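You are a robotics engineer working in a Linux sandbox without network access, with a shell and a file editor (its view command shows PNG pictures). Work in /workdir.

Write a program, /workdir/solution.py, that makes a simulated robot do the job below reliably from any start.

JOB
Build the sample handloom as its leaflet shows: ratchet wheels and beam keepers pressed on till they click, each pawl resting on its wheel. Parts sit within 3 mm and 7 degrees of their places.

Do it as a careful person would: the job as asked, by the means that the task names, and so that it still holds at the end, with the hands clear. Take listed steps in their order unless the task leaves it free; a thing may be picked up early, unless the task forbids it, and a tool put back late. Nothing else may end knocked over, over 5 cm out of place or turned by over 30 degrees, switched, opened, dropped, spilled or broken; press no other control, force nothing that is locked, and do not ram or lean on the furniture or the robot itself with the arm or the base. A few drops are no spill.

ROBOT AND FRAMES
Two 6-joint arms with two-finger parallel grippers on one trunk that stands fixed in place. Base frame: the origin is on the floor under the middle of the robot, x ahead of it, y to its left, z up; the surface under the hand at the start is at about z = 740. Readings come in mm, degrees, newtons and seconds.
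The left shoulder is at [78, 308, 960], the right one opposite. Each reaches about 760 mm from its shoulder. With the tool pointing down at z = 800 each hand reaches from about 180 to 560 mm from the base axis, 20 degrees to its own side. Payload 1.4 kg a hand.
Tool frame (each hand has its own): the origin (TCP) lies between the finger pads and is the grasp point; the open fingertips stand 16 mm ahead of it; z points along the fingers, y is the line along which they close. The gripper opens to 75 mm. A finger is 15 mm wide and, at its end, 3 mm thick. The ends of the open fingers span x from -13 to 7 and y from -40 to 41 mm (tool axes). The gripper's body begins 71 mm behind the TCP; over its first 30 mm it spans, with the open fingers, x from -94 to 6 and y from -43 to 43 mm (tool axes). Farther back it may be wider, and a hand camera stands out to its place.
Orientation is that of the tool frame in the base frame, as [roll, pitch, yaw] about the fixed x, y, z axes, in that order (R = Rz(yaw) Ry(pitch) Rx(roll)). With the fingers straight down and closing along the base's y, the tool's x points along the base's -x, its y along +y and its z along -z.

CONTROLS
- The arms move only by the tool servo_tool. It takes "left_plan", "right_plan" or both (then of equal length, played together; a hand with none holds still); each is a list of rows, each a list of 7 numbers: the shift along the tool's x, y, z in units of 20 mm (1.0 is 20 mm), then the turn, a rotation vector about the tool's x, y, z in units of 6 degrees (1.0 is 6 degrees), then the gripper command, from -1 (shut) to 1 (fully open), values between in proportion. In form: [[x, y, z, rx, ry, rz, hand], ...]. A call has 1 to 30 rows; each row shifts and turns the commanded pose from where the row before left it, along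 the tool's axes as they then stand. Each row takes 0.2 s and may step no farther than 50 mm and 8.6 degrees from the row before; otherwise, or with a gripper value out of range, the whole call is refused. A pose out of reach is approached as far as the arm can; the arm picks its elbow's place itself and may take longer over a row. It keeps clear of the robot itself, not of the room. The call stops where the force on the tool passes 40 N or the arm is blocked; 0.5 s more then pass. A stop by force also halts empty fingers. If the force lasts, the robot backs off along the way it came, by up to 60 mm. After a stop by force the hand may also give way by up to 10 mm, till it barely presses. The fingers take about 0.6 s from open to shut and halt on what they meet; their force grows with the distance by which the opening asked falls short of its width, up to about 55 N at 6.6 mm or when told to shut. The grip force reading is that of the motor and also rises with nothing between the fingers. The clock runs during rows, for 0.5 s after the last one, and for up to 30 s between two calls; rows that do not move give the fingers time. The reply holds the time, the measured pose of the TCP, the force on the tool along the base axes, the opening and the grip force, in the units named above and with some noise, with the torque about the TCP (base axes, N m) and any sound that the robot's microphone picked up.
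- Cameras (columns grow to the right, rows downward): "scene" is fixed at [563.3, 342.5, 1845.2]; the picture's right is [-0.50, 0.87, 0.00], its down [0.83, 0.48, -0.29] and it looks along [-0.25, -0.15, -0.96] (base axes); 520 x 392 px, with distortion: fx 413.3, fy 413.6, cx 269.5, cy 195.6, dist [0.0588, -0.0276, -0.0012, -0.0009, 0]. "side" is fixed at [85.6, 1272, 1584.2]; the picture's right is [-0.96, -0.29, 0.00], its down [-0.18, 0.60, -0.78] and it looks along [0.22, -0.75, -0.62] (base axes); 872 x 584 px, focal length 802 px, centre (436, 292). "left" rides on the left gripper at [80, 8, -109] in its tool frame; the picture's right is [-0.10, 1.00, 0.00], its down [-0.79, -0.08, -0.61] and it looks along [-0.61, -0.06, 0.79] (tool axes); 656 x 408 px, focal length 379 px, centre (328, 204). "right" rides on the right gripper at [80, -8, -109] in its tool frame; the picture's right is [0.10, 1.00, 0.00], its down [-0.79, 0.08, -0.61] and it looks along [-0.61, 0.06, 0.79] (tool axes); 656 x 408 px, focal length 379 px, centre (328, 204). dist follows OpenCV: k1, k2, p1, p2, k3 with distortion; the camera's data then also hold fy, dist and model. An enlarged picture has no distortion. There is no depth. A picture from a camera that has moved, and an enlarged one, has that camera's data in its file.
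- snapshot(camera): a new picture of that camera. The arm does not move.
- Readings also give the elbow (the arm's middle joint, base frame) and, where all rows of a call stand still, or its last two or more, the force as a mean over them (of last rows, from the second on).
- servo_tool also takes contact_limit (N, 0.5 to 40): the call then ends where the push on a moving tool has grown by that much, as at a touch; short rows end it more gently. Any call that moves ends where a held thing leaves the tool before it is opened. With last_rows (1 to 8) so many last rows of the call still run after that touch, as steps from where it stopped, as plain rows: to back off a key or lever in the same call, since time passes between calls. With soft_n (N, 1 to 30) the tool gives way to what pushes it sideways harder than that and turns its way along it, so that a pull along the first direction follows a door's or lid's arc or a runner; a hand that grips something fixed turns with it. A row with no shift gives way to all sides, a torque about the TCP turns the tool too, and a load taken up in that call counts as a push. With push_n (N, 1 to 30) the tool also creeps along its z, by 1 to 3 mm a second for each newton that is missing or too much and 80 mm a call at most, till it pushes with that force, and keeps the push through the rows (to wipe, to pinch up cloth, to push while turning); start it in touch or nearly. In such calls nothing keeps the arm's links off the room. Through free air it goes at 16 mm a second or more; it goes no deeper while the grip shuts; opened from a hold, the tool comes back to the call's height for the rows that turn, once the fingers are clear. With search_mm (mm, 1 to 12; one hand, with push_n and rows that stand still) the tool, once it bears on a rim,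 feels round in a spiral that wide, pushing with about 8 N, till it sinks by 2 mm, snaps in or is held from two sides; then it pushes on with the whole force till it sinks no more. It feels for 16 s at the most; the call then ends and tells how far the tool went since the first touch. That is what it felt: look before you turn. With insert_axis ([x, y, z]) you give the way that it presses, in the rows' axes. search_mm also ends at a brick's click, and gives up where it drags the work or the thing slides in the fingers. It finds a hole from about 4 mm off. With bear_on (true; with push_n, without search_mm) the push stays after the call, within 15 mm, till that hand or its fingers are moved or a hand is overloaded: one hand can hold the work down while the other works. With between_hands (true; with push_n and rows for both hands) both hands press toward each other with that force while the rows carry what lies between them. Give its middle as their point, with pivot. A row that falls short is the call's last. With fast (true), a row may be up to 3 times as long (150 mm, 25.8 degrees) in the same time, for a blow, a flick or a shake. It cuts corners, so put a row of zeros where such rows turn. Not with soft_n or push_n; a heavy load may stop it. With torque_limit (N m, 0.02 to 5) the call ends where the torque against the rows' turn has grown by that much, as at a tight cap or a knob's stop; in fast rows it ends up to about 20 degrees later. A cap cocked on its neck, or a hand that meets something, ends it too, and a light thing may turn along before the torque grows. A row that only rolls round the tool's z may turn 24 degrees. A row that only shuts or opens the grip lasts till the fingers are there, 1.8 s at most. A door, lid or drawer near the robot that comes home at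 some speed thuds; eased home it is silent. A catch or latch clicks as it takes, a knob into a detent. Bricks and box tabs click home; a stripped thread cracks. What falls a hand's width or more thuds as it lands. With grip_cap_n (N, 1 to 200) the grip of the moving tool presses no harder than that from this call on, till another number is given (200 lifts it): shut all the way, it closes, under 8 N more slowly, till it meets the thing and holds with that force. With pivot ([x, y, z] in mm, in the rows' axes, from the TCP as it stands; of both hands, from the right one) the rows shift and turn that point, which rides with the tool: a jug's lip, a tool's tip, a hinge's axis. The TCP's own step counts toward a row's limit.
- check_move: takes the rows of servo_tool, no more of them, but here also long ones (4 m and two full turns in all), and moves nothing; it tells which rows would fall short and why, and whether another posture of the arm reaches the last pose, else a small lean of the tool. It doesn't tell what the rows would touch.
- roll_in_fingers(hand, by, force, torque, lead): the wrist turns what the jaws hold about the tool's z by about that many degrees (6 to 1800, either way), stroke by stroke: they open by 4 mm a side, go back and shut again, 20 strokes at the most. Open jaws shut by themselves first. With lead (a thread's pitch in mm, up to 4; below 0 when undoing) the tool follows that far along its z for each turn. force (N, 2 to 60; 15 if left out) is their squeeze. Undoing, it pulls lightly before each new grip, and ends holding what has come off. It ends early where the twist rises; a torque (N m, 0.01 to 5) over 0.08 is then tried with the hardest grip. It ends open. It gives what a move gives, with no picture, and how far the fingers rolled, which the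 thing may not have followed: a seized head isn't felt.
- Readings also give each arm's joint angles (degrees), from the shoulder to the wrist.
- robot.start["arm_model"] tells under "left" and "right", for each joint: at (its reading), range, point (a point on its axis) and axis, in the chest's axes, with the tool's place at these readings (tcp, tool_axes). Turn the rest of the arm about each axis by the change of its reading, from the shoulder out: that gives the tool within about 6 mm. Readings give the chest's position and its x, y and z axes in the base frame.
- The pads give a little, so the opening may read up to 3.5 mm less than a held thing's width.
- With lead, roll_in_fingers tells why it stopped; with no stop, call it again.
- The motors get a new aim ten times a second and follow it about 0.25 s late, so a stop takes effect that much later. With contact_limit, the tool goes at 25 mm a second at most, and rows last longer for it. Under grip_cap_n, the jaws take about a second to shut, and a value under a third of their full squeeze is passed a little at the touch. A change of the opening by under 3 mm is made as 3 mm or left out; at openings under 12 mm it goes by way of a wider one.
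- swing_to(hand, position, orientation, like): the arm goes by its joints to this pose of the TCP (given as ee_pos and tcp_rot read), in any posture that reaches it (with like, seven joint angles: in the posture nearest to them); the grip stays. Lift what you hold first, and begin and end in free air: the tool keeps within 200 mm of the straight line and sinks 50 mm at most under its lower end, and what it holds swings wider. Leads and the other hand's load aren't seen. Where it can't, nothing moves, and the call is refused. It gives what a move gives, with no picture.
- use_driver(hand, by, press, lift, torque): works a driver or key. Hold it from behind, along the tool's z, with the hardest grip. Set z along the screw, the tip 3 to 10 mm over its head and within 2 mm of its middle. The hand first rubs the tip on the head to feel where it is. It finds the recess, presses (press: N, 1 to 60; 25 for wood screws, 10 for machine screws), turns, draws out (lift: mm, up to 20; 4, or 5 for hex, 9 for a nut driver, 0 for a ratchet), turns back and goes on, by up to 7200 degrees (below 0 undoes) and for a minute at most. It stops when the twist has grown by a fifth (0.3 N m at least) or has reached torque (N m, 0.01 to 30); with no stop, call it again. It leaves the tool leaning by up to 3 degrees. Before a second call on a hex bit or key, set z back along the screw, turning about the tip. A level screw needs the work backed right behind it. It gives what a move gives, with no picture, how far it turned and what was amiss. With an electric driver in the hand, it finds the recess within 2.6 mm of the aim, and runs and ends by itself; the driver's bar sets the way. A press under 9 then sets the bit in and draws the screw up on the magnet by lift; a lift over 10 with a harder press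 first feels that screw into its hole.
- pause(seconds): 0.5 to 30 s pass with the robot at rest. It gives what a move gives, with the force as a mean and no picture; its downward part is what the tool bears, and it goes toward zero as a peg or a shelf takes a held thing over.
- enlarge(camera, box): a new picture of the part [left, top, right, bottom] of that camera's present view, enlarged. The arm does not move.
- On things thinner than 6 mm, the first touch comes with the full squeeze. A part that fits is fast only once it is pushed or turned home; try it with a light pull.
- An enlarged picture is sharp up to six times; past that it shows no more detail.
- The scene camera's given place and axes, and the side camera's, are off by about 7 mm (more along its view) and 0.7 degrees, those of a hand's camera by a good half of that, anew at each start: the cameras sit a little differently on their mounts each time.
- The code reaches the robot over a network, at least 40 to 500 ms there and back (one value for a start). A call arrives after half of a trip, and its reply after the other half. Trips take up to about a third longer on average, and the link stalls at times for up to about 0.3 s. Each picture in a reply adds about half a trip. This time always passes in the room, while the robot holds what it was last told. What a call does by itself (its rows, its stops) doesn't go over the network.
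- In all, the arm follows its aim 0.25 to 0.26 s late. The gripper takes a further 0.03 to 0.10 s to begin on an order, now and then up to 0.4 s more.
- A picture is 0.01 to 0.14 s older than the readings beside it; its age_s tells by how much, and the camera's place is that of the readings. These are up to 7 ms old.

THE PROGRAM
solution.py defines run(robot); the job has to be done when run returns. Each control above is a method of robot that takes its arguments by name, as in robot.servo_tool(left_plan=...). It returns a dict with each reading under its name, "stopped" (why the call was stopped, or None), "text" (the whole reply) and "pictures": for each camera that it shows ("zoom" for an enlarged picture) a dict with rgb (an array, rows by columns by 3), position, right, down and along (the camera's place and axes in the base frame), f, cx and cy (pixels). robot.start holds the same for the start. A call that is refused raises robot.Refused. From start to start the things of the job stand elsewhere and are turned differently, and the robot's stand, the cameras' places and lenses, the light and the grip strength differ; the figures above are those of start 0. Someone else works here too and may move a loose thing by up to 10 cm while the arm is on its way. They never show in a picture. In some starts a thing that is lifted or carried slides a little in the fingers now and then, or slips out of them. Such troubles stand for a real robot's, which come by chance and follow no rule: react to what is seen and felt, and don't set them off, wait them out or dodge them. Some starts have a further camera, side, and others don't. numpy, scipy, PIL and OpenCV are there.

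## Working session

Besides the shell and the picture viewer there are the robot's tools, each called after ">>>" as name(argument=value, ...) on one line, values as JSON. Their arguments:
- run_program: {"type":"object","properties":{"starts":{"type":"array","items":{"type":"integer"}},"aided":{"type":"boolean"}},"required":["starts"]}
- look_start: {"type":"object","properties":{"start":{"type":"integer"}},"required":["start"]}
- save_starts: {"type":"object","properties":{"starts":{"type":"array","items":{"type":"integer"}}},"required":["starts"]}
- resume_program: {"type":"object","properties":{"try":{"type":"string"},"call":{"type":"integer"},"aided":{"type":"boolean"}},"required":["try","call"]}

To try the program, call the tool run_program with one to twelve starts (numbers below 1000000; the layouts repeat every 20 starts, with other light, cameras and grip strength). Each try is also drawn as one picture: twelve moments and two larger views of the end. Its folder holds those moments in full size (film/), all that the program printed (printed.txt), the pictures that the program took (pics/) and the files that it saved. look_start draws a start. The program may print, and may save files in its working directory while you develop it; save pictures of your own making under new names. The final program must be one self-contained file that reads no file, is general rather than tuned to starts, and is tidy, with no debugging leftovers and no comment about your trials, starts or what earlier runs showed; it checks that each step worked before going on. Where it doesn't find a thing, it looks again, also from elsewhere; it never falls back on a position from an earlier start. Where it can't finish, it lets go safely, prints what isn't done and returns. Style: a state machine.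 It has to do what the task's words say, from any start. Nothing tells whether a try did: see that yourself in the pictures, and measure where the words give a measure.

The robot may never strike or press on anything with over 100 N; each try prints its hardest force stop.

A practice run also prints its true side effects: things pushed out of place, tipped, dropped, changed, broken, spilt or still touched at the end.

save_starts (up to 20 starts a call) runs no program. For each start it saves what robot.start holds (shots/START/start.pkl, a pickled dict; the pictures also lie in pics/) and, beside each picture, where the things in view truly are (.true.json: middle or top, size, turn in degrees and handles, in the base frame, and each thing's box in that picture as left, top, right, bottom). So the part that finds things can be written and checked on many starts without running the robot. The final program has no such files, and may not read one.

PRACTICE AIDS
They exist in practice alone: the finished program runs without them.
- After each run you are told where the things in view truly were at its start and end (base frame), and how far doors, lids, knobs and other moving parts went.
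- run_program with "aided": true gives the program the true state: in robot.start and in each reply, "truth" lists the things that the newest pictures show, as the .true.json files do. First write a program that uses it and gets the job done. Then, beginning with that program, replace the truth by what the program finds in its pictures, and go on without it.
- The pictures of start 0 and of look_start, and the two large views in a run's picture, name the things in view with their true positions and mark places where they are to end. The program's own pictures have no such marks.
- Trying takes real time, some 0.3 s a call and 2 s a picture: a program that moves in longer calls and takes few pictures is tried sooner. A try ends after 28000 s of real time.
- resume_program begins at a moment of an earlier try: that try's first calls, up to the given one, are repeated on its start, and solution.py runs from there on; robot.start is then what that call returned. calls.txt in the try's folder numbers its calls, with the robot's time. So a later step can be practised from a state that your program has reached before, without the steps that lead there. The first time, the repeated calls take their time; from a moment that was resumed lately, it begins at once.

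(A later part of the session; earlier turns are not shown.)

>>> run_program(starts=[78,79,73,72,77,98,99,86,87,89,95,96])

```text
start 78: the program ran to its end; ended at 2729 s after 1796 calls; force stops 0; side effects: none; picture: runs/051_start78/film.png
truly, at the start (base frame, mm): loom base middle [333.0, 317.0, 751.0], turned -83.0 degrees; pinned loom side middle [360.0, 712.0, 801.0], turned -2.0 degrees; cross rail middle [359.0, 664.0, 771.0], turned -2.0 degrees; cloth beam middle [329.0, 85.0, 772.0], turned -88.0 degrees; pawl middle [365.0, -76.0, 751.0], turned 2.0 degrees; heddle post middle [234.0, 559.0, 804.0], turned -92.0 degrees; plain loom side middle [362.0, 766.0, 801.0], turned -2.0 degrees; cross rail middle [358.0, 622.0, 771.0], turned -2.0 degrees; warp beam middle [331.0, 21.0, 772.0], turned -88.0 degrees; pawl middle [442.0, -74.0, 751.0], turned 2.0 degrees; heddle post middle [478.0, 552.0, 804.0], turned -92.0 degrees; heddle middle [356.0, 580.0, 794.0], turned -2.0 degrees; sample shuttle middle [332.0, -27.0, 755.0], turned -88.0 degrees; beam keeper middle [198.0, -139.0, 759.0], turned 0.0 degrees; beam keeper middle [300.0, -126.0, 764.0], turned 2.0 degrees; beam keeper middle [370.0, -124.0, 764.0], turned 2.0 degrees
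truly, at the end (base frame, mm): loom base middle [332.0, 317.0, 751.0], turned -83.0 degrees; pinned loom side middle [426.0, 329.0, 800.0], turned 97.0 degrees; cross rail middle [348.0, 190.0, 814.0], turned 7.0 degrees; cloth beam middle [341.0, 233.0, 803.0], turned -83.0 degrees; pawl middle [440.0, 265.0, 831.0], turned -83.0 degrees; heddle post middle [268.0, 310.0, 800.0], turned 97.0 degrees; plain loom side middle [248.0, 308.0, 800.0], turned 97.0 degrees; cross rail middle [317.0, 445.0, 814.0], turned 7.0 degrees; warp beam middle [322.0, 402.0, 803.0], turned -83.0 degrees; pawl middle [424.0, 394.0, 831.0], turned 97.0 degrees; heddle post middle [395.0, 325.0, 800.0], turned -83.0 degrees; heddle middle [331.0, 318.0, 830.0], turned 7.0 degrees; sample shuttle middle [337.0, 283.0, 851.0], turned 97.0 degrees; beam keeper middle [427.0, 243.0, 826.0], turned 93.0 degrees; beam keeper middle [407.0, 412.0, 826.0], turned 96.0 degrees; beam keeper middle [258.0, 223.0, 826.0], turned -85.0 degrees
Setback: the left arm was stopped: stopped in row 23 (left hand): the held thing left the tool; the commanded pose is now the measured one.
Setback: the keeper is not where it was.
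Setback: the left arm was stopped: stopped in row 6 (left hand): the held thing left the tool; the commanded pose is now the measured one.
Setback: the pawl is not where it was.
Setback: the fingers missed the pawl.
Setback: the fingers missed the pawl.
Setback: the fingers missed the pawl.
Setback: the left arm was stopped: stopped in row 6 (left hand): the held thing left the tool; the commanded pose is now the measured one.
Setback: the left arm was stopped: stopped in row 8 (left hand): the held thing left the tool; the commanded pose is now the measured one.
The loom is built.

start 79: the program ran to its end; ended at 2720 s after 1657 calls; force stops 0; side effects: none; picture: runs/051_start79/film.png
truly, at the start (base frame, mm): loom base middle [401.0, 161.0, 751.0], turned -91.0 degrees; pinned loom side middle [345.0, 552.0, 801.0], turned 0.0 degrees; cross rail middle [345.0, 504.0, 771.0], turned 0.0 degrees; cloth beam middle [314.0, -80.0, 772.0], turned -93.0 degrees; pawl middle [336.0, -243.0, 751.0], turned -3.0 degrees; heddle post middle [224.0, 395.0, 804.0], turned -90.0 degrees; plain loom side middle [345.0, 606.0, 801.0], turned 0.0 degrees; cross rail middle [346.0, 462.0, 771.0], turned 0.0 degrees; warp beam middle [311.0, -144.0, 772.0], turned -93.0 degrees; pawl middle [414.0, -248.0, 751.0], turned -3.0 degrees; heddle post middle [468.0, 396.0, 804.0], turned -90.0 degrees; heddle middle [346.0, 420.0, 794.0], turned 0.0 degrees; sample shuttle middle [308.0, -192.0, 755.0], turned -93.0 degrees; beam keeper middle [198.0, -284.0, 764.0], turned -3.0 degrees; beam keeper middle [268.0, -288.0, 764.0], turned -3.0 degrees; beam keeper middle [176.0, -62.0, 753.0], turned 174.0 degrees
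truly, at the end (base frame, mm): loom base middle [402.0, 161.0, 751.0], turned -91.0 degrees; pinned loom side middle [306.0, 163.0, 800.0], turned -91.0 degrees; cross rail middle [403.0, 289.0, 814.0], turned -1.0 degrees; cloth beam middle [404.0, 246.0, 803.0], turned -91.0 degrees; pawl middle [302.0, 228.0, 831.0], turned 89.0 degrees; heddle post middle [466.0, 160.0, 800.0], turned -91.0 degrees; plain loom side middle [486.0, 160.0, 800.0], turned -91.0 degrees; cross rail middle [399.0, 33.0, 814.0], turned -1.0 degrees; warp beam middle [401.0, 76.0, 803.0], turned 89.0 degrees; pawl middle [300.0, 98.0, 830.0], turned -91.0 degrees; heddle post middle [338.0, 162.0, 800.0], turned 89.0 degrees; heddle middle [402.0, 161.0, 830.0], turned -1.0 degrees; sample shuttle middle [402.0, 196.0, 851.0], turned 89.0 degrees; beam keeper middle [318.0, 247.0, 826.0], turned 89.0 degrees; beam keeper middle [315.0, 77.0, 826.0], turned 90.0 degrees; beam keeper middle [485.0, 75.0, 826.0], turned 89.0 degrees
Setback: the keeper is not where it was.
Setback: the keeper is not where it was.
The loom is built.

start 73: the program ran to its end; ended at 2166 s after 1544 calls; force stops 0; side effects: none; picture: runs/051_start73/film.png
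truly, at the start (base frame, mm): loom base middle [418.0, 177.0, 751.0], turned -88.0 degrees; pinned loom side middle [455.0, 554.0, 801.0], turned 1.0 degrees; cross rail middle [456.0, 506.0, 771.0], turned 1.0 degrees; cloth beam middle [405.0, -57.0, 772.0], turned -88.0 degrees; pawl middle [443.0, -217.0, 751.0], turned 2.0 degrees; heddle post middle [335.0, 397.0, 804.0], turned -89.0 degrees; plain loom side middle [455.0, 608.0, 801.0], turned 1.0 degrees; cross rail middle [456.0, 464.0, 771.0], turned 1.0 degrees; warp beam middle [408.0, -121.0, 772.0], turned -88.0 degrees; pawl middle [520.0, -214.0, 751.0], turned 2.0 degrees; heddle post middle [579.0, 399.0, 804.0], turned -89.0 degrees; heddle middle [457.0, 422.0, 794.0], turned 1.0 degrees; sample shuttle middle [409.0, -169.0, 755.0], turned -88.0 degrees; beam keeper middle [309.0, -271.0, 764.0], turned 2.0 degrees; beam keeper middle [379.0, -268.0, 764.0], turned 2.0 degrees; beam keeper middle [449.0, -265.0, 764.0], turned 2.0 degrees
truly, at the end (base frame, mm): loom base middle [419.0, 177.0, 751.0], turned -88.0 degrees; pinned loom side middle [324.0, 174.0, 800.0], turned -88.0 degrees; cross rail middle [414.0, 305.0, 814.0], turned 2.0 degrees; cloth beam middle [416.0, 262.0, 803.0], turned -88.0 degrees; pawl middle [315.0, 239.0, 831.0], turned 92.0 degrees; heddle post middle [483.0, 178.0, 800.0], turned -88.0 degrees; plain loom side middle [503.0, 180.0, 800.0], turned -88.0 degrees; cross rail middle [422.0, 49.0, 814.0], turned 2.0 degrees; warp beam middle [422.0, 92.0, 803.0], turned -88.0 degrees; pawl middle [321.0, 109.0, 830.0], turned -88.0 degrees; heddle post middle [355.0, 175.0, 800.0], turned 92.0 degrees; heddle middle [419.0, 177.0, 830.0], turned 2.0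 degrees; sample shuttle middle [418.0, 212.0, 851.0], turned -88.0 degrees; beam keeper middle [331.0, 259.0, 826.0], turned 92.0 degrees; beam keeper middle [336.0, 90.0, 826.0], turned 92.0 degrees; beam keeper middle [501.0, 265.0, 826.0], turned 92.0 degrees
Setback: the keeper is not where it was.
The loom is built.

start 72: the program ran to its end; ended at 2479 s after 1624 calls; force stops 0; side effects: none; picture: runs/051_start72/film.png
truly, at the start (base frame, mm): loom base middle [341.0, 250.0, 751.0], turned -178.0 degrees; pinned loom side middle [305.0, 628.0, 801.0], turned 4.0 degrees; cross rail middle [308.0, 581.0, 771.0], turned 4.0 degrees; cloth beam middle [356.0, 41.0, 772.0], turned -93.0 degrees; pawl middle [378.0, -122.0, 751.0], turned -3.0 degrees; heddle post middle [193.0, 465.0, 804.0], turned -86.0 degrees; plain loom side middle [301.0, 682.0, 801.0], turned 4.0 degrees; cross rail middle [310.0, 539.0, 771.0], turned 4.0 degrees; warp beam middle [353.0, -22.0, 772.0], turned -93.0 degrees; pawl middle [456.0, -126.0, 751.0], turned -3.0 degrees; heddle post middle [436.0, 480.0, 804.0], turned -86.0 degrees; heddle middle [313.0, 497.0, 794.0], turned 4.0 degrees; sample shuttle middle [350.0, -70.0, 755.0], turned -93.0 degrees; beam keeper middle [212.0, -51.0, 753.0], turned -176.0 degrees; beam keeper middle [309.0, -166.0, 764.0], turned -3.0 degrees; beam keeper middle [379.0, -170.0, 764.0], turned -3.0 degrees
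truly, at the end (base frame, mm): loom base middle [341.0, 251.0, 751.0], turned -178.0 degrees; pinned loom side middle [345.0, 156.0, 800.0], turned 2.0 degrees; cross rail middle [214.0, 245.0, 814.0], turned -88.0 degrees; cloth beam middle [256.0, 248.0, 803.0], turned 2.0 degrees; pawl middle [280.0, 148.0, 830.0], turned -178.0 degrees; heddle post middle [339.0, 315.0, 800.0], turned 2.0 degrees; plain loom side middle [339.0, 335.0, 800.0], turned 2.0 degrees; cross rail middle [469.0, 255.0, 814.0], turned 92.0 degrees; warp beam middle [426.0, 254.0, 803.0], turned 2.0 degrees; pawl middle [410.0, 152.0, 831.0], turned 2.0 degrees; heddle post middle [343.0, 187.0, 800.0], turned -178.0 degrees; heddle middle [342.0, 251.0, 830.0], turned -88.0 degrees; sample shuttle middle [306.0, 248.0, 851.0], turned 2.0 degrees; beam keeper middle [260.0, 162.0, 826.0], turned 2.0 degrees; beam keeper middle [429.0, 169.0, 826.0], turned 3.0 degrees; beam keeper middle [254.0, 332.0, 826.0], turned 2.0 degrees
Setback: the keeper is not where it was.
Setback: the fingers missed the keeper.
The loom is built.

start 77: the program ran to its end; ended at 2507 s after 1530 calls; force stops 0; side effects: none; picture: runs/051_start77/film.png
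truly, at the start (base frame, mm): loom base middle [372.0, 260.0, 751.0], turned -90.0 degrees; pinned loom side middle [358.0, 660.0, 801.0], turned -6.0 degrees; cross rail middle [353.0, 612.0, 771.0], turned -6.0 degrees; cloth beam middle [312.0, 24.0, 772.0], turned -85.0 degrees; pawl middle [356.0, -135.0, 751.0], turned 5.0 degrees; heddle post middle [221.0, 516.0, 804.0], turned -96.0 degrees; plain loom side middle [363.0, 714.0, 801.0], turned -6.0 degrees; cross rail middle [349.0, 570.0, 771.0], turned -6.0 degrees; warp beam middle [317.0, -40.0, 772.0], turned -85.0 degrees; pawl middle [433.0, -128.0, 751.0], turned 5.0 degrees; heddle post middle [464.0, 493.0, 804.0], turned -96.0 degrees; heddle middle [345.0, 528.0, 794.0], turned -6.0 degrees; sample shuttle middle [321.0, -88.0, 755.0], turned -85.0 degrees; beam keeper middle [224.0, -194.0, 764.0], turned 5.0 degrees; beam keeper middle [473.0, -173.0, 760.0], turned 119.0 degrees; beam keeper middle [364.0, -183.0, 764.0], turned 5.0 degrees
truly, at the end (base frame, mm): loom base middle [371.0, 260.0, 751.0], turned -90.0 degrees; pinned loom side middle [466.0, 260.0, 800.0], turned 90.0 degrees; cross rail middle [372.0, 133.0, 814.0], turned 0.0 degrees; cloth beam middle [371.0, 176.0, 803.0], turned 90.0 degrees; pawl middle [472.0, 195.0, 830.0], turned -90.0 degrees; heddle post middle [307.0, 260.0, 800.0], turned 90.0 degrees; plain loom side middle [286.0, 261.0, 800.0], turned 90.0 degrees; cross rail middle [372.0, 389.0, 814.0], turned 0.0 degrees; warp beam middle [371.0, 345.0, 803.0], turned 90.0 degrees; pawl middle [471.0, 325.0, 830.0], turned 90.0 degrees; heddle post middle [436.0, 260.0, 800.0], turned -90.0 degrees; heddle middle [372.0, 260.0, 830.0], turned 0.0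 degrees; sample shuttle middle [372.0, 225.0, 851.0], turned -90.0 degrees; beam keeper middle [456.0, 175.0, 826.0], turned -90.0 degrees; beam keeper middle [456.0, 345.0, 826.0], turned -90.0 degrees; beam keeper middle [286.0, 176.0, 826.0], turned 90.0 degrees
Setback: the keeper is not where it was.
The loom is built.

start 98: the program ran to its end; ended at 2420 s after 1478 calls; force stops 0; side effects: none; picture: runs/051_start98/film.png
truly, at the start (base frame, mm): loom base middle [333.0, 317.0, 751.0], turned -83.0 degrees; pinned loom side middle [360.0, 712.0, 801.0], turned -2.0 degrees; cross rail middle [359.0, 664.0, 771.0], turned -2.0 degrees; cloth beam middle [329.0, 85.0, 772.0], turned -88.0 degrees; pawl middle [365.0, -76.0, 751.0], turned 2.0 degrees; heddle post middle [234.0, 559.0, 804.0], turned -92.0 degrees; plain loom side middle [362.0, 766.0, 801.0], turned -2.0 degrees; cross rail middle [358.0, 622.0, 771.0], turned -2.0 degrees; warp beam middle [331.0, 21.0, 772.0], turned -88.0 degrees; pawl middle [442.0, -74.0, 751.0], turned 2.0 degrees; heddle post middle [478.0, 552.0, 804.0], turned -92.0 degrees; heddle middle [356.0, 580.0, 794.0], turned -2.0 degrees; sample shuttle middle [332.0, -27.0, 755.0], turned -88.0 degrees; beam keeper middle [198.0, -139.0, 759.0], turned 0.0 degrees; beam keeper middle [300.0, -126.0, 764.0], turned 2.0 degrees; beam keeper middle [370.0, -124.0, 764.0], turned 2.0 degrees
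truly, at the end (base frame, mm): loom base middle [332.0, 317.0, 751.0], turned -83.0 degrees; pinned loom side middle [427.0, 329.0, 801.0], turned 97.0 degrees; cross rail middle [347.0, 190.0, 814.0], turned 7.0 degrees; cloth beam middle [341.0, 233.0, 803.0], turned -83.0 degrees; pawl middle [447.0, -30.0, 751.0], turned -8.0 degrees; heddle post middle [269.0, 310.0, 800.0], turned 97.0 degrees; plain loom side middle [248.0, 307.0, 800.0], turned 97.0 degrees; cross rail middle [317.0, 444.0, 814.0], turned 7.0 degrees; warp beam middle [321.0, 402.0, 803.0], turned -83.0 degrees; pawl middle [451.0, -62.0, 756.0], turned -8.0 degrees; heddle post middle [396.0, 325.0, 800.0], turned -83.0 degrees; heddle middle [356.0, 580.0, 794.0], turned -2.0 degrees; sample shuttle middle [349.0, -9.0, 755.0], turned -86.0 degrees; beam keeper middle [427.0, 243.0, 826.0], turned 97.0 degrees; beam keeper middle [407.0, 412.0, 826.0], turned 97.0 degrees; beam keeper middle [258.0, 223.0, 826.0], turned -82.0 degrees
Setback: the keeper is not where it was.
Setback: the pawl is not where it was.
Setback: there is no way to bring the pawl to its place.
Setback: the pawl is not where it was.
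Setback: there is no way to bring the pawl to its place.

start 99: the program ran to its end; ended at 2447 s after 1577 calls; force stops 0; side effects: none; picture: runs/051_start99/film.png
truly, at the start (base frame, mm): loom base middle [401.0, 161.0, 751.0], turned -91.0 degrees; pinned loom side middle [345.0, 552.0, 801.0], turned 0.0 degrees; cross rail middle [345.0, 504.0, 771.0], turned 0.0 degrees; cloth beam middle [314.0, -80.0, 772.0], turned -93.0 degrees; pawl middle [336.0, -243.0, 751.0], turned -3.0 degrees; heddle post middle [224.0, 395.0, 804.0], turned -90.0 degrees; plain loom side middle [345.0, 606.0, 801.0], turned 0.0 degrees; cross rail middle [346.0, 462.0, 771.0], turned 0.0 degrees; warp beam middle [311.0, -144.0, 772.0], turned -93.0 degrees; pawl middle [414.0, -248.0, 751.0], turned -3.0 degrees; heddle post middle [468.0, 396.0, 804.0], turned -90.0 degrees; heddle middle [346.0, 420.0, 794.0], turned 0.0 degrees; sample shuttle middle [308.0, -192.0, 755.0], turned -93.0 degrees; beam keeper middle [198.0, -284.0, 764.0], turned -3.0 degrees; beam keeper middle [268.0, -288.0, 764.0], turned -3.0 degrees; beam keeper middle [176.0, -62.0, 753.0], turned 174.0 degrees
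truly, at the end (base frame, mm): loom base middle [402.0, 161.0, 751.0], turned -91.0 degrees; pinned loom side middle [307.0, 163.0, 800.0], turned -91.0 degrees; cross rail middle [404.0, 289.0, 814.0], turned -1.0 degrees; cloth beam middle [404.0, 246.0, 803.0], turned -91.0 degrees; pawl middle [301.0, 228.0, 830.0], turned 89.0 degrees; heddle post middle [466.0, 160.0, 800.0], turned -91.0 degrees; plain loom side middle [487.0, 160.0, 800.0], turned -91.0 degrees; cross rail middle [399.0, 34.0, 814.0], turned -1.0 degrees; warp beam middle [400.0, 77.0, 803.0], turned -91.0 degrees; pawl middle [301.0, 98.0, 830.0], turned -91.0 degrees; heddle post middle [338.0, 163.0, 800.0], turned 89.0 degrees; heddle middle [402.0, 161.0, 830.0], turned -1.0 degrees; sample shuttle middle [402.0, 196.0, 851.0], turned 89.0 degrees; beam keeper middle [318.0, 248.0, 826.0], turned -91.0 degrees; beam keeper middle [315.0, 78.0, 826.0], turned 89.0 degrees; beam keeper middle [485.0, 75.0, 826.0], turned -91.0 degrees
Setback: the keeper is not where it was.
Setback: the keeper is not where it was.
Setback: the fingers missed the keeper.
The loom is built.

start 86: the program ran to its end; ended at 2504 s after 1451 calls; force stops 0; side effects: none; picture: runs/051_start86/film.png
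truly, at the start (base frame, mm): loom base middle [402.0, 313.0, 751.0], turned -90.0 degrees; pinned loom side middle [317.0, 692.0, 801.0], turned 3.0 degrees; cross rail middle [319.0, 644.0, 771.0], turned 3.0 degrees; cloth beam middle [362.0, 82.0, 772.0], turned -94.0 degrees; pawl middle [382.0, -82.0, 751.0], turned -4.0 degrees; heddle post middle [203.0, 531.0, 804.0], turned -87.0 degrees; plain loom side middle [315.0, 746.0, 801.0], turned 3.0 degrees; cross rail middle [321.0, 602.0, 771.0], turned 3.0 degrees; warp beam middle [357.0, 18.0, 772.0], turned -94.0 degrees; pawl middle [459.0, -87.0, 751.0], turned -4.0 degrees; heddle post middle [446.0, 542.0, 804.0], turned -87.0 degrees; heddle middle [323.0, 560.0, 794.0], turned 3.0 degrees; sample shuttle middle [354.0, -30.0, 755.0], turned -94.0 degrees; beam keeper middle [243.0, -121.0, 764.0], turned -4.0 degrees; beam keeper middle [219.0, 67.0, 753.0], turned 165.0 degrees; beam keeper middle [383.0, -130.0, 764.0], turned -4.0 degrees
truly, at the end (base frame, mm): loom base middle [404.0, 313.0, 751.0], turned -90.0 degrees; pinned loom side middle [309.0, 313.0, 800.0], turned -90.0 degrees; cross rail middle [403.0, 441.0, 814.0], turned 0.0 degrees; cloth beam middle [404.0, 398.0, 803.0], turned -90.0 degrees; pawl middle [301.0, 378.0, 830.0], turned 90.0 degrees; heddle post middle [468.0, 313.0, 800.0], turned -90.0 degrees; plain loom side middle [489.0, 312.0, 800.0], turned -90.0 degrees; cross rail middle [403.0, 185.0, 814.0], turned 0.0 degrees; warp beam middle [404.0, 228.0, 803.0], turned -90.0 degrees; pawl middle [304.0, 248.0, 830.0], turned -90.0 degrees; heddle post middle [339.0, 313.0, 800.0], turned 90.0 degrees; heddle middle [403.0, 313.0, 830.0], turned 0.0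 degrees; sample shuttle middle [403.0, 348.0, 851.0], turned -90.0 degrees; beam keeper middle [319.0, 398.0, 826.0], turned 90.0 degrees; beam keeper middle [318.0, 228.0, 826.0], turned -90.0 degrees; beam keeper middle [489.0, 397.0, 826.0], turned 90.0 degrees
Setback: the keeper is not where it was.
Setback: the right arm was stopped: stopped in row 6 (right hand): the held thing left the tool; the commanded pose is now the measured one.
The loom is built.

start 87: the program ran to its end; ended at 835 s after 419 calls; force stops 0; side effects: none; picture: runs/051_start87/film.png
truly, at the start (base frame, mm): loom base middle [372.0, 260.0, 751.0], turned -90.0 degrees; pinned loom side middle [330.0, 644.0, 801.0], turned 3.0 degrees; cross rail middle [332.0, 596.0, 771.0], turned 3.0 degrees; cloth beam middle [355.0, 22.0, 772.0], turned -94.0 degrees; pawl middle [374.0, -142.0, 751.0], turned -4.0 degrees; heddle post middle [215.0, 483.0, 804.0], turned -87.0 degrees; plain loom side middle [328.0, 698.0, 801.0], turned 3.0 degrees; cross rail middle [334.0, 554.0, 771.0], turned 3.0 degrees; warp beam middle [351.0, -42.0, 772.0], turned -94.0 degrees; pawl middle [452.0, -147.0, 751.0], turned -4.0 degrees; heddle post middle [459.0, 494.0, 804.0], turned -87.0 degrees; heddle middle [336.0, 512.0, 794.0], turned 3.0 degrees; sample shuttle middle [347.0, -89.0, 755.0], turned -94.0 degrees; beam keeper middle [214.0, -86.0, 753.0], turned -8.0 degrees; beam keeper middle [305.0, -185.0, 764.0], turned -4.0 degrees; beam keeper middle [375.0, -190.0, 764.0], turned -4.0 degrees
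truly, at the end (base frame, mm): loom base middle [372.0, 260.0, 751.0], turned -90.0 degrees; pinned loom side middle [277.0, 259.0, 800.0], turned -90.0 degrees; cross rail middle [332.0, 596.0, 771.0], turned 3.0 degrees; cloth beam middle [355.0, 22.0, 772.0], turned -94.0 degrees; pawl middle [374.0, -142.0, 751.0], turned -4.0 degrees; heddle post middle [214.0, 483.0, 804.0], turned -87.0 degrees; plain loom side middle [457.0, 259.0, 800.0], turned -90.0 degrees; cross rail middle [334.0, 554.0, 771.0], turned 3.0 degrees; warp beam middle [351.0, -42.0, 772.0], turned -94.0 degrees; pawl middle [452.0, -147.0, 751.0], turned -4.0 degrees; heddle post middle [459.0, 494.0, 804.0], turned -87.0 degrees; heddle middle [336.0, 512.0, 794.0], turned 3.0 degrees; sample shuttle middle [347.0, -89.0, 755.0], turned -94.0 degrees; beam keeper middle [214.0, -86.0, 753.0], turned -8.0 degrees; beam keeper middle [305.0, -185.0, 764.0], turned -4.0 degrees; beam keeper middle [375.0, -190.0, 764.0], turned -4.0 degrees
Setback: the left arm was stopped: stopped in row 6 (left hand): the held thing left the tool; the commanded pose is now the measured one.
Setback: there is no way to bring the post to its place.
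Setback: there is no way to bring the post to its place.
Setback: there is no way to bring the post to its place.
Setback: there is no way to bring the post to its place.

start 89: the program ran to its end; ended at 2640 s after 1702 calls; force stops 0; side effects: none; picture: runs/051_start89/film.png
truly, at the start (base frame, mm): loom base middle [421.0, 214.0, 751.0], turned -86.0 degrees; pinned loom side middle [387.0, 605.0, 801.0], turned -3.0 degrees; cross rail middle [385.0, 557.0, 771.0], turned -3.0 degrees; cloth beam middle [421.0, -21.0, 772.0], turned -90.0 degrees; pawl middle [452.0, -183.0, 751.0], turned 0.0 degrees; heddle post middle [258.0, 454.0, 804.0], turned -93.0 degrees; plain loom side middle [389.0, 659.0, 801.0], turned -3.0 degrees; cross rail middle [383.0, 515.0, 771.0], turned -3.0 degrees; warp beam middle [421.0, -85.0, 772.0], turned -90.0 degrees; pawl middle [530.0, -183.0, 751.0], turned 0.0 degrees; heddle post middle [502.0, 443.0, 804.0], turned -93.0 degrees; heddle middle [381.0, 473.0, 794.0], turned -3.0 degrees; sample shuttle middle [421.0, -133.0, 755.0], turned -90.0 degrees; beam keeper middle [316.0, -232.0, 764.0], turned 0.0 degrees; beam keeper middle [287.0, -86.0, 753.0], turned -46.0 degrees; beam keeper middle [456.0, -231.0, 764.0], turned 0.0 degrees
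truly, at the end (base frame, mm): loom base middle [422.0, 215.0, 751.0], turned -86.0 degrees; pinned loom side middle [327.0, 207.0, 800.0], turned -86.0 degrees; cross rail middle [413.0, 342.0, 814.0], turned 4.0 degrees; cloth beam middle [417.0, 299.0, 803.0], turned -86.0 degrees; pawl middle [317.0, 272.0, 830.0], turned 94.0 degrees; heddle post middle [486.0, 219.0, 800.0], turned -86.0 degrees; plain loom side middle [507.0, 220.0, 800.0], turned -86.0 degrees; cross rail middle [431.0, 87.0, 814.0], turned 4.0 degrees; warp beam middle [429.0, 129.0, 803.0], turned -86.0 degrees; pawl middle [327.0, 142.0, 830.0], turned -86.0 degrees; heddle post middle [359.0, 210.0, 800.0], turned 94.0 degrees; heddle middle [423.0, 214.0, 830.0], turned 4.0 degrees; sample shuttle middle [421.0, 249.0, 851.0], turned -86.0 degrees; beam keeper middle [331.0, 293.0, 826.0], turned 94.0 degrees; beam keeper middle [343.0, 123.0, 826.0], turned 94.0 degrees; beam keeper middle [501.0, 305.0, 826.0], turned -86.0 degrees
Setback: the fingers missed the keeper.
Setback: the keeper is not where it was.
The loom is built.

start 95: the program ran to its end; ended at 2372 s after 1512 calls; force stops 0; side effects: none; picture: runs/051_start95/film.png
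truly, at the start (base frame, mm): loom base middle [409.0, 261.0, 751.0], turned -93.0 degrees; pinned loom side middle [369.0, 647.0, 801.0], turned -1.0 degrees; cross rail middle [368.0, 599.0, 771.0], turned -1.0 degrees; cloth beam middle [357.0, 28.0, 772.0], turned -86.0 degrees; pawl middle [398.0, -132.0, 751.0], turned 4.0 degrees; heddle post middle [244.0, 494.0, 804.0], turned -91.0 degrees; plain loom side middle [371.0, 701.0, 801.0], turned -1.0 degrees; cross rail middle [367.0, 557.0, 771.0], turned -1.0 degrees; warp beam middle [361.0, -36.0, 772.0], turned -86.0 degrees; pawl middle [476.0, -127.0, 751.0], turned 4.0 degrees; heddle post middle [488.0, 488.0, 804.0], turned -91.0 degrees; heddle middle [366.0, 515.0, 794.0], turned -1.0 degrees; sample shuttle middle [364.0, -84.0, 755.0], turned -86.0 degrees; beam keeper middle [266.0, -189.0, 764.0], turned 4.0 degrees; beam keeper middle [336.0, -184.0, 764.0], turned 4.0 degrees; beam keeper middle [406.0, -180.0, 764.0], turned 4.0 degrees
truly, at the end (base frame, mm): loom base middle [410.0, 261.0, 751.0], turned -93.0 degrees; pinned loom side middle [315.0, 266.0, 800.0], turned -93.0 degrees; cross rail middle [416.0, 388.0, 814.0], turned -3.0 degrees; cloth beam middle [415.0, 346.0, 803.0], turned -93.0 degrees; pawl middle [312.0, 331.0, 830.0], turned 87.0 degrees; heddle post middle [474.0, 258.0, 800.0], turned -93.0 degrees; plain loom side middle [495.0, 256.0, 800.0], turned -93.0 degrees; cross rail middle [403.0, 133.0, 814.0], turned -3.0 degrees; warp beam middle [406.0, 176.0, 803.0], turned -93.0 degrees; pawl middle [306.0, 201.0, 830.0], turned -93.0 degrees; heddle post middle [346.0, 264.0, 800.0], turned 87.0 degrees; heddle middle [410.0, 261.0, 830.0], turned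 -3.0 degrees; sample shuttle middle [412.0, 296.0, 851.0], turned -93.0 degrees; beam keeper middle [329.0, 350.0, 826.0], turned 87.0 degrees; beam keeper middle [320.0, 180.0, 826.0], turned 88.0 degrees; beam keeper middle [499.0, 341.0, 826.0], turned -93.0 degrees
Setback: the keeper is not where it was.
Setback: the fingers missed the pawl.
The loom is built.

start 96: the program ran to its end; ended at 3137 s after 2028 calls; force stops 0; side effects: none; picture: runs/051_start96/film.png
truly, at the start (base frame, mm): loom base middle [490.0, 195.0, 751.0], turned -12.0 degrees; pinned loom side middle [498.0, 578.0, 801.0], turned -6.0 degrees; cross rail middle [493.0, 530.0, 771.0], turned -6.0 degrees; cloth beam middle [467.0, -21.0, 772.0], turned -90.0 degrees; pawl middle [496.0, -183.0, 751.0], turned 0.0 degrees; heddle post middle [360.0, 436.0, 804.0], turned -96.0 degrees; plain loom side middle [503.0, 632.0, 801.0], turned -6.0 degrees; cross rail middle [488.0, 489.0, 771.0], turned -6.0 degrees; warp beam middle [466.0, -85.0, 772.0], turned -90.0 degrees; pawl middle [574.0, -183.0, 751.0], turned 0.0 degrees; heddle post middle [603.0, 410.0, 804.0], turned -96.0 degrees; heddle middle [484.0, 447.0, 794.0], turned -6.0 degrees; sample shuttle middle [466.0, -133.0, 755.0], turned -90.0 degrees; beam keeper middle [360.0, -230.0, 764.0], turned 0.0 degrees; beam keeper middle [430.0, -231.0, 764.0], turned 0.0 degrees; beam keeper middle [339.0, -64.0, 753.0], turned -30.0 degrees
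truly, at the end (base frame, mm): loom base middle [425.0, 207.0, 751.0], turned 9.0 degrees; pinned loom side middle [410.0, 301.0, 800.0], turned -171.0 degrees; cross rail middle [551.0, 227.0, 814.0], turned -81.0 degrees; cloth beam middle [509.0, 220.0, 803.0], turned -171.0 degrees; pawl middle [473.0, 318.0, 830.0], turned 9.0 degrees; heddle post middle [435.0, 144.0, 800.0], turned -171.0 degrees; plain loom side middle [438.0, 123.0, 800.0], turned -171.0 degrees; cross rail middle [298.0, 188.0, 814.0], turned -81.0 degrees; warp beam middle [341.0, 194.0, 803.0], turned -171.0 degrees; pawl middle [345.0, 297.0, 830.0], turned -171.0 degrees; heddle post middle [415.0, 270.0, 800.0], turned 9.0 degrees; heddle middle [425.0, 206.0, 830.0], turned -81.0 degrees; sample shuttle middle [459.0, 212.0, 851.0], turned -171.0 degrees; beam keeper middle [496.0, 304.0, 826.0], turned 9.0 degrees; beam keeper middle [328.0, 278.0, 826.0], turned -171.0 degrees; beam keeper middle [522.0, 136.0, 826.0], turned -171.0 degrees
Setback: the right arm was stopped: stopped in row 6 (right hand): the held thing left the tool; the commanded pose is now the measured one.
Setback: the fingers missed the keeper.
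Setback: the keeper is not where it was.
The loom is built.
```

```bash
cd /workdir; for s in 78 86 87 96 98; do echo "--- $s"; grep -n -E "SETBACK|STOPPED|^[0-9]+ == (search|put_back|put_down)" runs/051_start$s/log.txt | cut -c1-150; done
```

```text
--- 78
151:120    STOPPED stopped in row 23 (left hand): the held thing left the tool; the commanded pose is now the measured one
152:120    SETBACK the left arm was stopped: stopped in row 23 (left hand): the held thing left the tool; the commanded pose is now the measured one
154:125 == search pinned side clock 201 real 255
766:895    SETBACK the keeper is not where it was
768:899 == search keeper clock 1286 real 1122
915:1120    STOPPED stopped in row 6 (left hand): the held thing left the tool; the commanded pose is now the measured one
916:1120    SETBACK the left arm was stopped: stopped in row 6 (left hand): the held thing left the tool; the commanded pose is now the measured one
918:1125 == search keeper clock 1680 real 1567
1053:1304    SETBACK the pawl is not where it was
1055:1308 == search pawl clock 1943 real 1869
1070:1332    SETBACK the fingers missed the pawl
1072:1338 == search pawl clock 2004 real 1983
1088:1368    SETBACK the fingers missed the pawl
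1090:1374 == search pawl clock 2065 real 2066
1106:1405    SETBACK the fingers missed the pawl
1108:1411 == search pawl clock 2123 real 2139
1286:1656    STOPPED stopped in row 6 (left hand): the held thing left the tool; the commanded pose is now the measured one
1287:1656    SETBACK the left arm was stopped: stopped in row 6 (left hand): the held thing left the tool; the commanded pose is now the measured one
1289:1661 == search shuttle clock 2492 real 2488
1308:1686    STOPPED stopped in row 8 (left hand): the held thing left the tool; the commanded pose is now the measured one
1309:1686    SETBACK the left arm was stopped: stopped in row 8 (left hand): the held thing left the tool; the commanded pose is now the measured one
1311:1691 == search shuttle clock 2557 real 2538
--- 86
275:257 == put_down post clock 417 real 391
710:827    SETBACK the keeper is not where it was
712:831 == search keeper clock 1363 real 1093
938:1152    STOPPED stopped in row 6 (right hand): the held thing left the tool; the commanded pose is now the measured one
939:1152    SETBACK the right arm was stopped: stopped in row 6 (right hand): the held thing left the tool; the commanded pose is now the measured one
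941:1157 == search pawl clock 1982 real 1805
--- 87
265:246    STOPPED stopped in row 6 (left hand): the held thing left the tool; the commanded pose is now the measured one
266:246    SETBACK the left arm was stopped: stopped in row 6 (left hand): the held thing left the tool; the commanded pose is now the measured one
268:251 == search post clock 380 real 396
316:316    SETBACK there is no way to bring the post to its place
318:320 == search post clock 535 real 590
338:352    SETBACK there is no way to bring the post to its place
340:356 == search post clock 646 real 702
360:385    SETBACK there is no way to bring the post to its place
362:389 == search post clock 750 real 816
382:419    SETBACK there is no way to bring the post to its place
--- 96
297:243 == put_down pinned side clock 425 real 491
1069:1203 == put_down keeper clock 1796 real 1788
1141:1319    STOPPED stopped in row 6 (right hand): the held thing left the tool; the commanded pose is now the measured one
1142:1319    SETBACK the right arm was stopped: stopped in row 6 (right hand): the held thing left the tool; the commanded pose is now the measured on
1144:1324 == search keeper clock 1977 real 1962
1158:1351    SETBACK the fingers missed the keeper
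1160:1356 == search keeper clock 2044 real 2038
1178:1386 == put_down keeper clock 2103 real 2114
1245:1484    SETBACK the keeper is not where it was
1247:1488 == search keeper clock 2251 real 2217
--- 98
708:811    SETBACK the keeper is not where it was
710:815 == search keeper clock 1143 real 983
995:1217    SETBACK the pawl is not where it was
997:1221 == search pawl clock 1765 real 1662
1017:1249    SETBACK there is no way to bring the pawl to its place
1019:1253 == search pawl clock 1862 real 1853
1038:1280 == put_back pawl clock 1912 real 1956
1039:1280 == put_down pawl clock 1912 real 1956
1041:1296 == search pawl clock 1927 real 1969
1063:1328    SETBACK the pawl is not where it was
1065:1332 == search pawl clock 2028 real 2115
1148:1478    SETBACK there is no way to bring the pawl to its place
```

```bash
cd /workdir && grep -v TEXT runs/051_start87/log.txt | sed -n '/^2[34][0-9] /,/^32[0-9] /p' | cut -c1-220 | head -90
```

```text
230    fit 56  sc 483 cam [-0.7 -1.  -0.3] 0.3 | pinned side 0.93/445 [-0.4 -0.6 -0.2] 0.1 | fittings tray 0.82/306 [0.2 0.1 0. ] 0.0 | base 0.91/393  | frame tray 0.95/199  | plain side 0.91/299  1.3s
230    placed 0.6 0.1
230    play plai[-0.   0.4  0. ] pinn[ 0.6 -0.2 -0.2]
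230 == choose pinned side clock 344 real 384
230 == plan post clock 344 real 384
230    PLAN post 0.9 [('left', 'place')]
230 == spot post clock 344 real 384
234    fit 57  sc 231 cam [-0.1  0.2 -0.1] 0.1 | post 0.96/162 [ 0.1 -0.3  0. ] 1.2 | fittings tray 1.00/11 [ 0.2 -0.7  0. ] 0.2 | base 0.80/161  | frame tray 0.78/160  | plain side 0.84/158  | pinned side 0.94/158  0.5s
237    fit 58  sc 228 cam [ 0.2 -0.1  0. ] 0.1 | post 0.94/158 [-0.1 -0.   0.1] 0.4 | fittings tray 0.81/16 [-0. -0.  0.] 0.0 | base 0.81/161  | frame tray 0.77/158  | plain side 0.82/157  | pinned side 0.95/161  0.3s
237 == grasp post clock 361 real 390
246    STOPPED stopped in row 6 (left hand): the held thing left the tool; the commanded pose is now the measured one
246    SETBACK the left arm was stopped: stopped in row 6 (left hand): the held thing left the tool; the commanded pose is now the measured one
246 == recover post clock 373 real 394
251 == search post clock 380 real 396
253    fit 59  sc 358 cam [-0.  0.  0.] 0.0 | fittings tray 0.89/264 [-0.2 -3.3  0. ] 0.2 | cloth beam 0.94/161 [-0.5 -3.2  0. ] 0.2 | warp beam 0.89/242  | shuttle 0.85/141  | wheel 0.89/64  | wheel 0.86/63  | pawl 0.97
254    fit 60  sc 223 cam [-0.  0.  0.] 0.0 | base 0.93/255 [ 0.8 -0.4  0. ] 0.2 | plain side 0.78/260 [ 0.8 -0.6  0. ] 0.2 | pinned side 0.94/226  0.5s
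255    fit 61  sc 266 cam [-0.  0.  0.] 0.0 | frame tray 0.79/262 [ 0.2 -1.1  0. ] 0.2 | rail 0.95/167 [ 0.2 -1.1  0. ] 0.2 | rail 0.98/165  | heddle 0.87/171  | post 0.89/56  | post 0.87/47  0.6s
256    GUESSES (array([207.9, 489.9, 755. ]), ['0.77 [212.5 486.7 767. ]'])
257    EXAMINE ('0.00', 'from', array([208.7, 489.6, 749.1]), 'to', array([208.7, 489.6, 749.1]), 'up', [-0.01, -0.01, 1.0])
261    fit 62  sc 92 cam [0.4 0.4 0.8] 0.2 | base 0.62/39 [-0.2 -0.8  0. ] 0.0 | frame tray 0.81/167 [0.  0.6 0. ] 0.1 | plain side 0.74/50  | pinned side 0.85/109  0.2s
264    fit 63  sc 41 cam [ 1.5  1.3 -1.7] 0.2 | frame tray 0.81/161 [-1.1 -1.7  0. ] 0.1 0.2s
265    ident 22s [(34, 139), (64, 139), (88, 142)]
265    EXAMINE ('0.48', 'from', array([109.5, 546.3, 752. ]), 'to', array([ 79.9, 679.2, 752.7]), 'up', [0.17, -0.99, -0.0])
267    EXAMINE ('0.00', 'from', array([216.4, 493.3, 767. ]), 'to', array([216.4, 493.3, 767. ]), 'up', [0.0, 0.0, 1.0])
268    GUESSES (array([194.8, 250.3, 755. ]), ['0.63 [299.6 261.6 774. ]'])
269    GUESSES (array([447.6, 476.8, 755. ]), ['0.69 [477.7 481.4 745.5]'])
270    GUESSES (array([221.1, 729.6, 755. ]), ['0.87 [108.5 719.6 752. ]'])
271    GUESSES (array([434.4, 237.2, 755. ]), ['0.65 [307.1 140.2 762. ]'])
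272    GUESSES (array([460.7, 716.5, 755. ]), ['0.72 [375.1 646.7 753. ]'])
273    GUESSES (array([181.7,  10.7, 755. ]), ['0.81 [253.4  67.9 755.5]'])
274    GUESSES (array([687.2, 463.7, 755. ]), ['0.28 [549.8 409.2 752.1]'])
275    GUESSES (array([421.3,  -2.5, 755. ]), ['0.84 [262.9  69.6 765.5]'])
276    GUESSES (array([674.1, 224.1, 755. ]), ['0.15 [564.4 350.2 765.4]'])
277    GUESSES (array([661. , -15.6, 755. ]), ['0.39 [542.7  58.4 752. ]'])
278    GUESSES (array([ 168.6, -229. ,  755. ]), ['0.64 [ 335.9 -163.2  778.5]'])
279    GUESSES (array([ 408.2, -242.1,  755. ]), ['0.67 [ 318.2 -163.7  776.5]'])
280    GUESSES (array([ 647.8, -255.2,  755. ]), ['0.41 [ 526.4 -190.9  750. ]'])
281    GUESSES (array([ 155.4, -468.6,  755. ]), ['0.27 [ 158.4 -360.8  752. ]'])
282    GUESSES (array([ 395.1, -481.7,  755. ]), ['0.27 [ 558.7 -359.9  752. ]'])
283    GUESSES (array([ 634.7, -494.9,  755. ]), ['0.13 [ 671.4 -376.1  752. ]'])
284    GUESSES (array([ 142.3, -708.3,  755. ]), ['-1.43 [  13.6 -811.5  740. ]'])
285    GUESSES (array([ 382. , -721.4,  755. ]), ['-1.43 [ 247.1 -825.5  740. ]'])
288    fit 64  sc 42 cam [ 0.1  0.9 -0.5] 0.2 | frame tray 0.77/159 [1.3 0.2 0. ] 0.1 0.1s
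291    fit 65  sc 0 cam [-0. -0.  0.] 0.0 |  0.0s
292    ident 10s [(54, 140), (103, 139), (94, 139)]
292    EXAMINE ('0.52', 'from', array([108.5, 719.6, 752. ]), 'to', array([ 79.7, 750.3, 753.8]), 'up', [1.0, 0.0, -0.02])
296    fit 66  sc 161 cam [ 0.6 -0.7  1.7] 0.6 | fittings tray 0.93/164 [-0.3  1.7  0. ] 0.0 | base 1.00/77 [-0.4 -1.5  0. ] 0.2 | plain side 0.97/94  | pinned side 0.98/160  0.2s
299    fit 67  sc 163 cam [-0.6 -0.9  1.2] 0.3 | fittings tray 0.85/159 [1.2 0.2 0. ] 0.2 | base 0.98/160 [0.2 0.5 0. ] 0.1 | plain side 0.93/89  | pinned side 0.96/160  0.2s
300    ident 15s [(90, 108), (106, 137), (52, 73)]
300    EXAMINE ('0.66', 'from', array([262.9,  69.6, 765.5]), 'to', array([402.4,  52.3, 750.8]), 'up', [1.0, -0.03, 0.01])
304    fit 68  sc 43 cam [0.5 0.1 0.4] 0.2 | frame tray 0.83/159 [-0.3 -0.1  0. ] 0.0 0.1s
307    fit 69  sc 5 cam [-0.2 -0.1  0.1] 0.0 | frame tray 0.81/16 [0.5 0.1 0. ] 0.0 0.0s
308    ident 15s [(26, 139), (80, 140), (115, 139)]
308    EXAMINE ('0.42', 'from', array([ 88.3, 680.1, 752. ]), 'to', array([ 75.5, 808.9, 758.7]), 'up', [-0.68, -0.74, -0.01])
312    fit 70  sc 41 cam [ 0.8 -0.1  0.6] 0.2 | frame tray 0.81/162 [-0.6 -0.1  0. ] 0.1 0.3s
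315    fit 71  sc 36 cam [ 1.6  0.1 -0.2] 0.2 | frame tray 0.98/104 [-1.1  0.1  0. ] 0.2 0.1s
316    ident 22s [(53, 139), (88, 136), (111, 142)]
316    EXAMINE ('0.47', 'from', array([ 82.7, 746.8, 750. ]), 'to', array([ 80.1, 738.7, 758. ]), 'up', [0.68, -0.73, -0.0])
316 == plan post clock 517 real 580
316    PLAN post inf []
316    PLAN post inf []
316    SETBACK there is no way to bring the post to its place
316 == recover post clock 517 real 586
320 == search post clock 535 real 590
```

View /workdir/runs/051_start87/film.png

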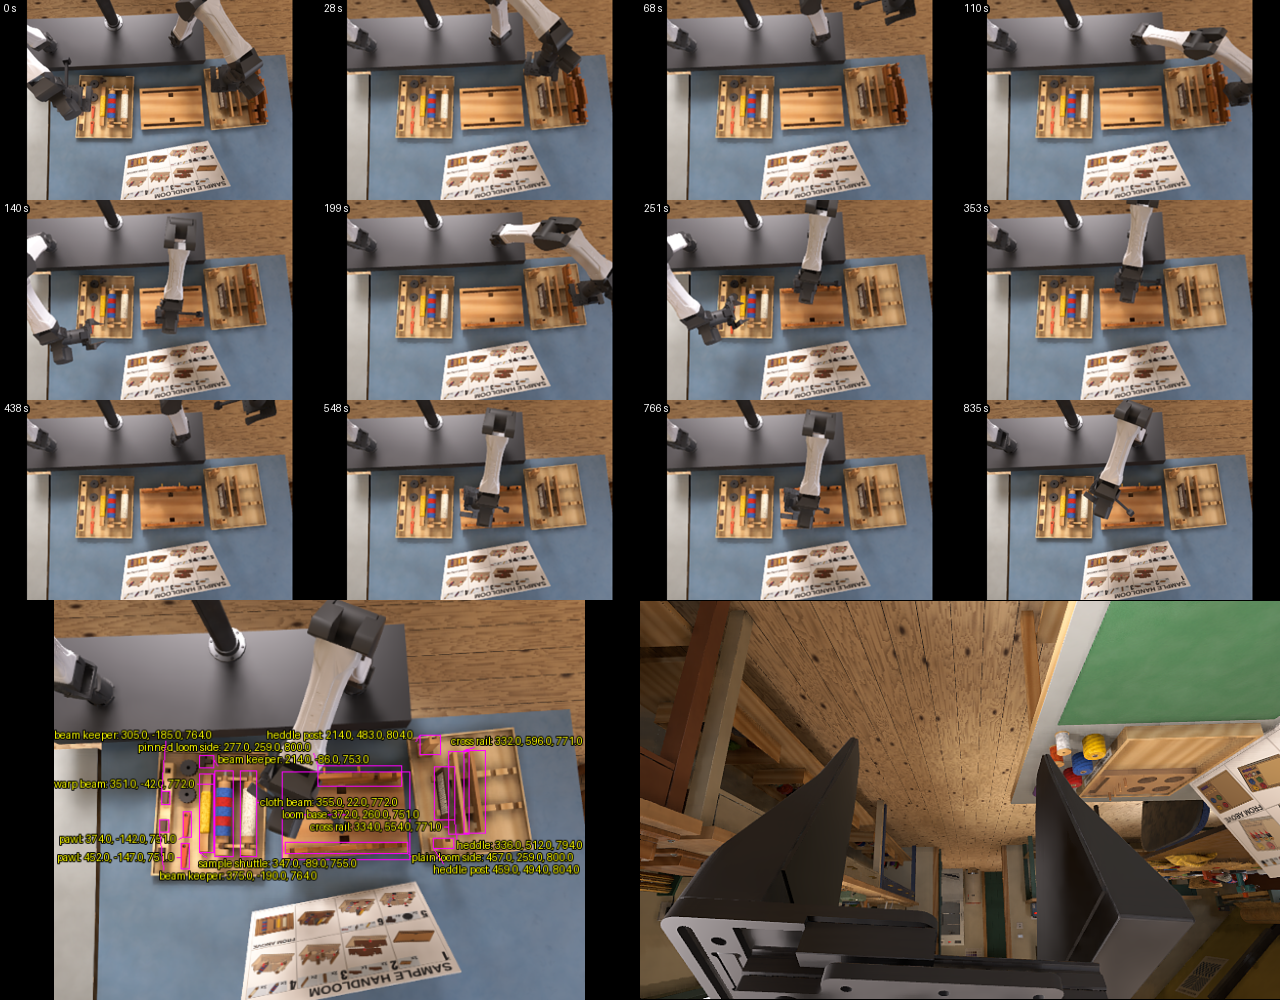

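```bash
cd /workdir && grep -l "held thing left" runs/*/log.txt | while read f; do echo "$f $(grep -c 'STOPPED.*held thing left' $f)"; done | tail -30; ls runs | sed 's/_start.*//' | uniq -c | tail -22 | tr '\n' ' '
```

```text
runs/019_start4/log.txt 1
runs/043_start4/log.txt 1
runs/050_start4/log.txt 1
runs/051_start78/log.txt 4
runs/051_start86/log.txt 1
runs/051_start87/log.txt 1
runs/051_start96/log.txt 1
      1 030       1 031       1 032       1 033       1 034       1 035       1 036       1 037       1 038       1 039       1 040       1 041       1 042       6 043      10 044       8 045       6 046      12 047       1 048      12 049      12 050      12 051 
```

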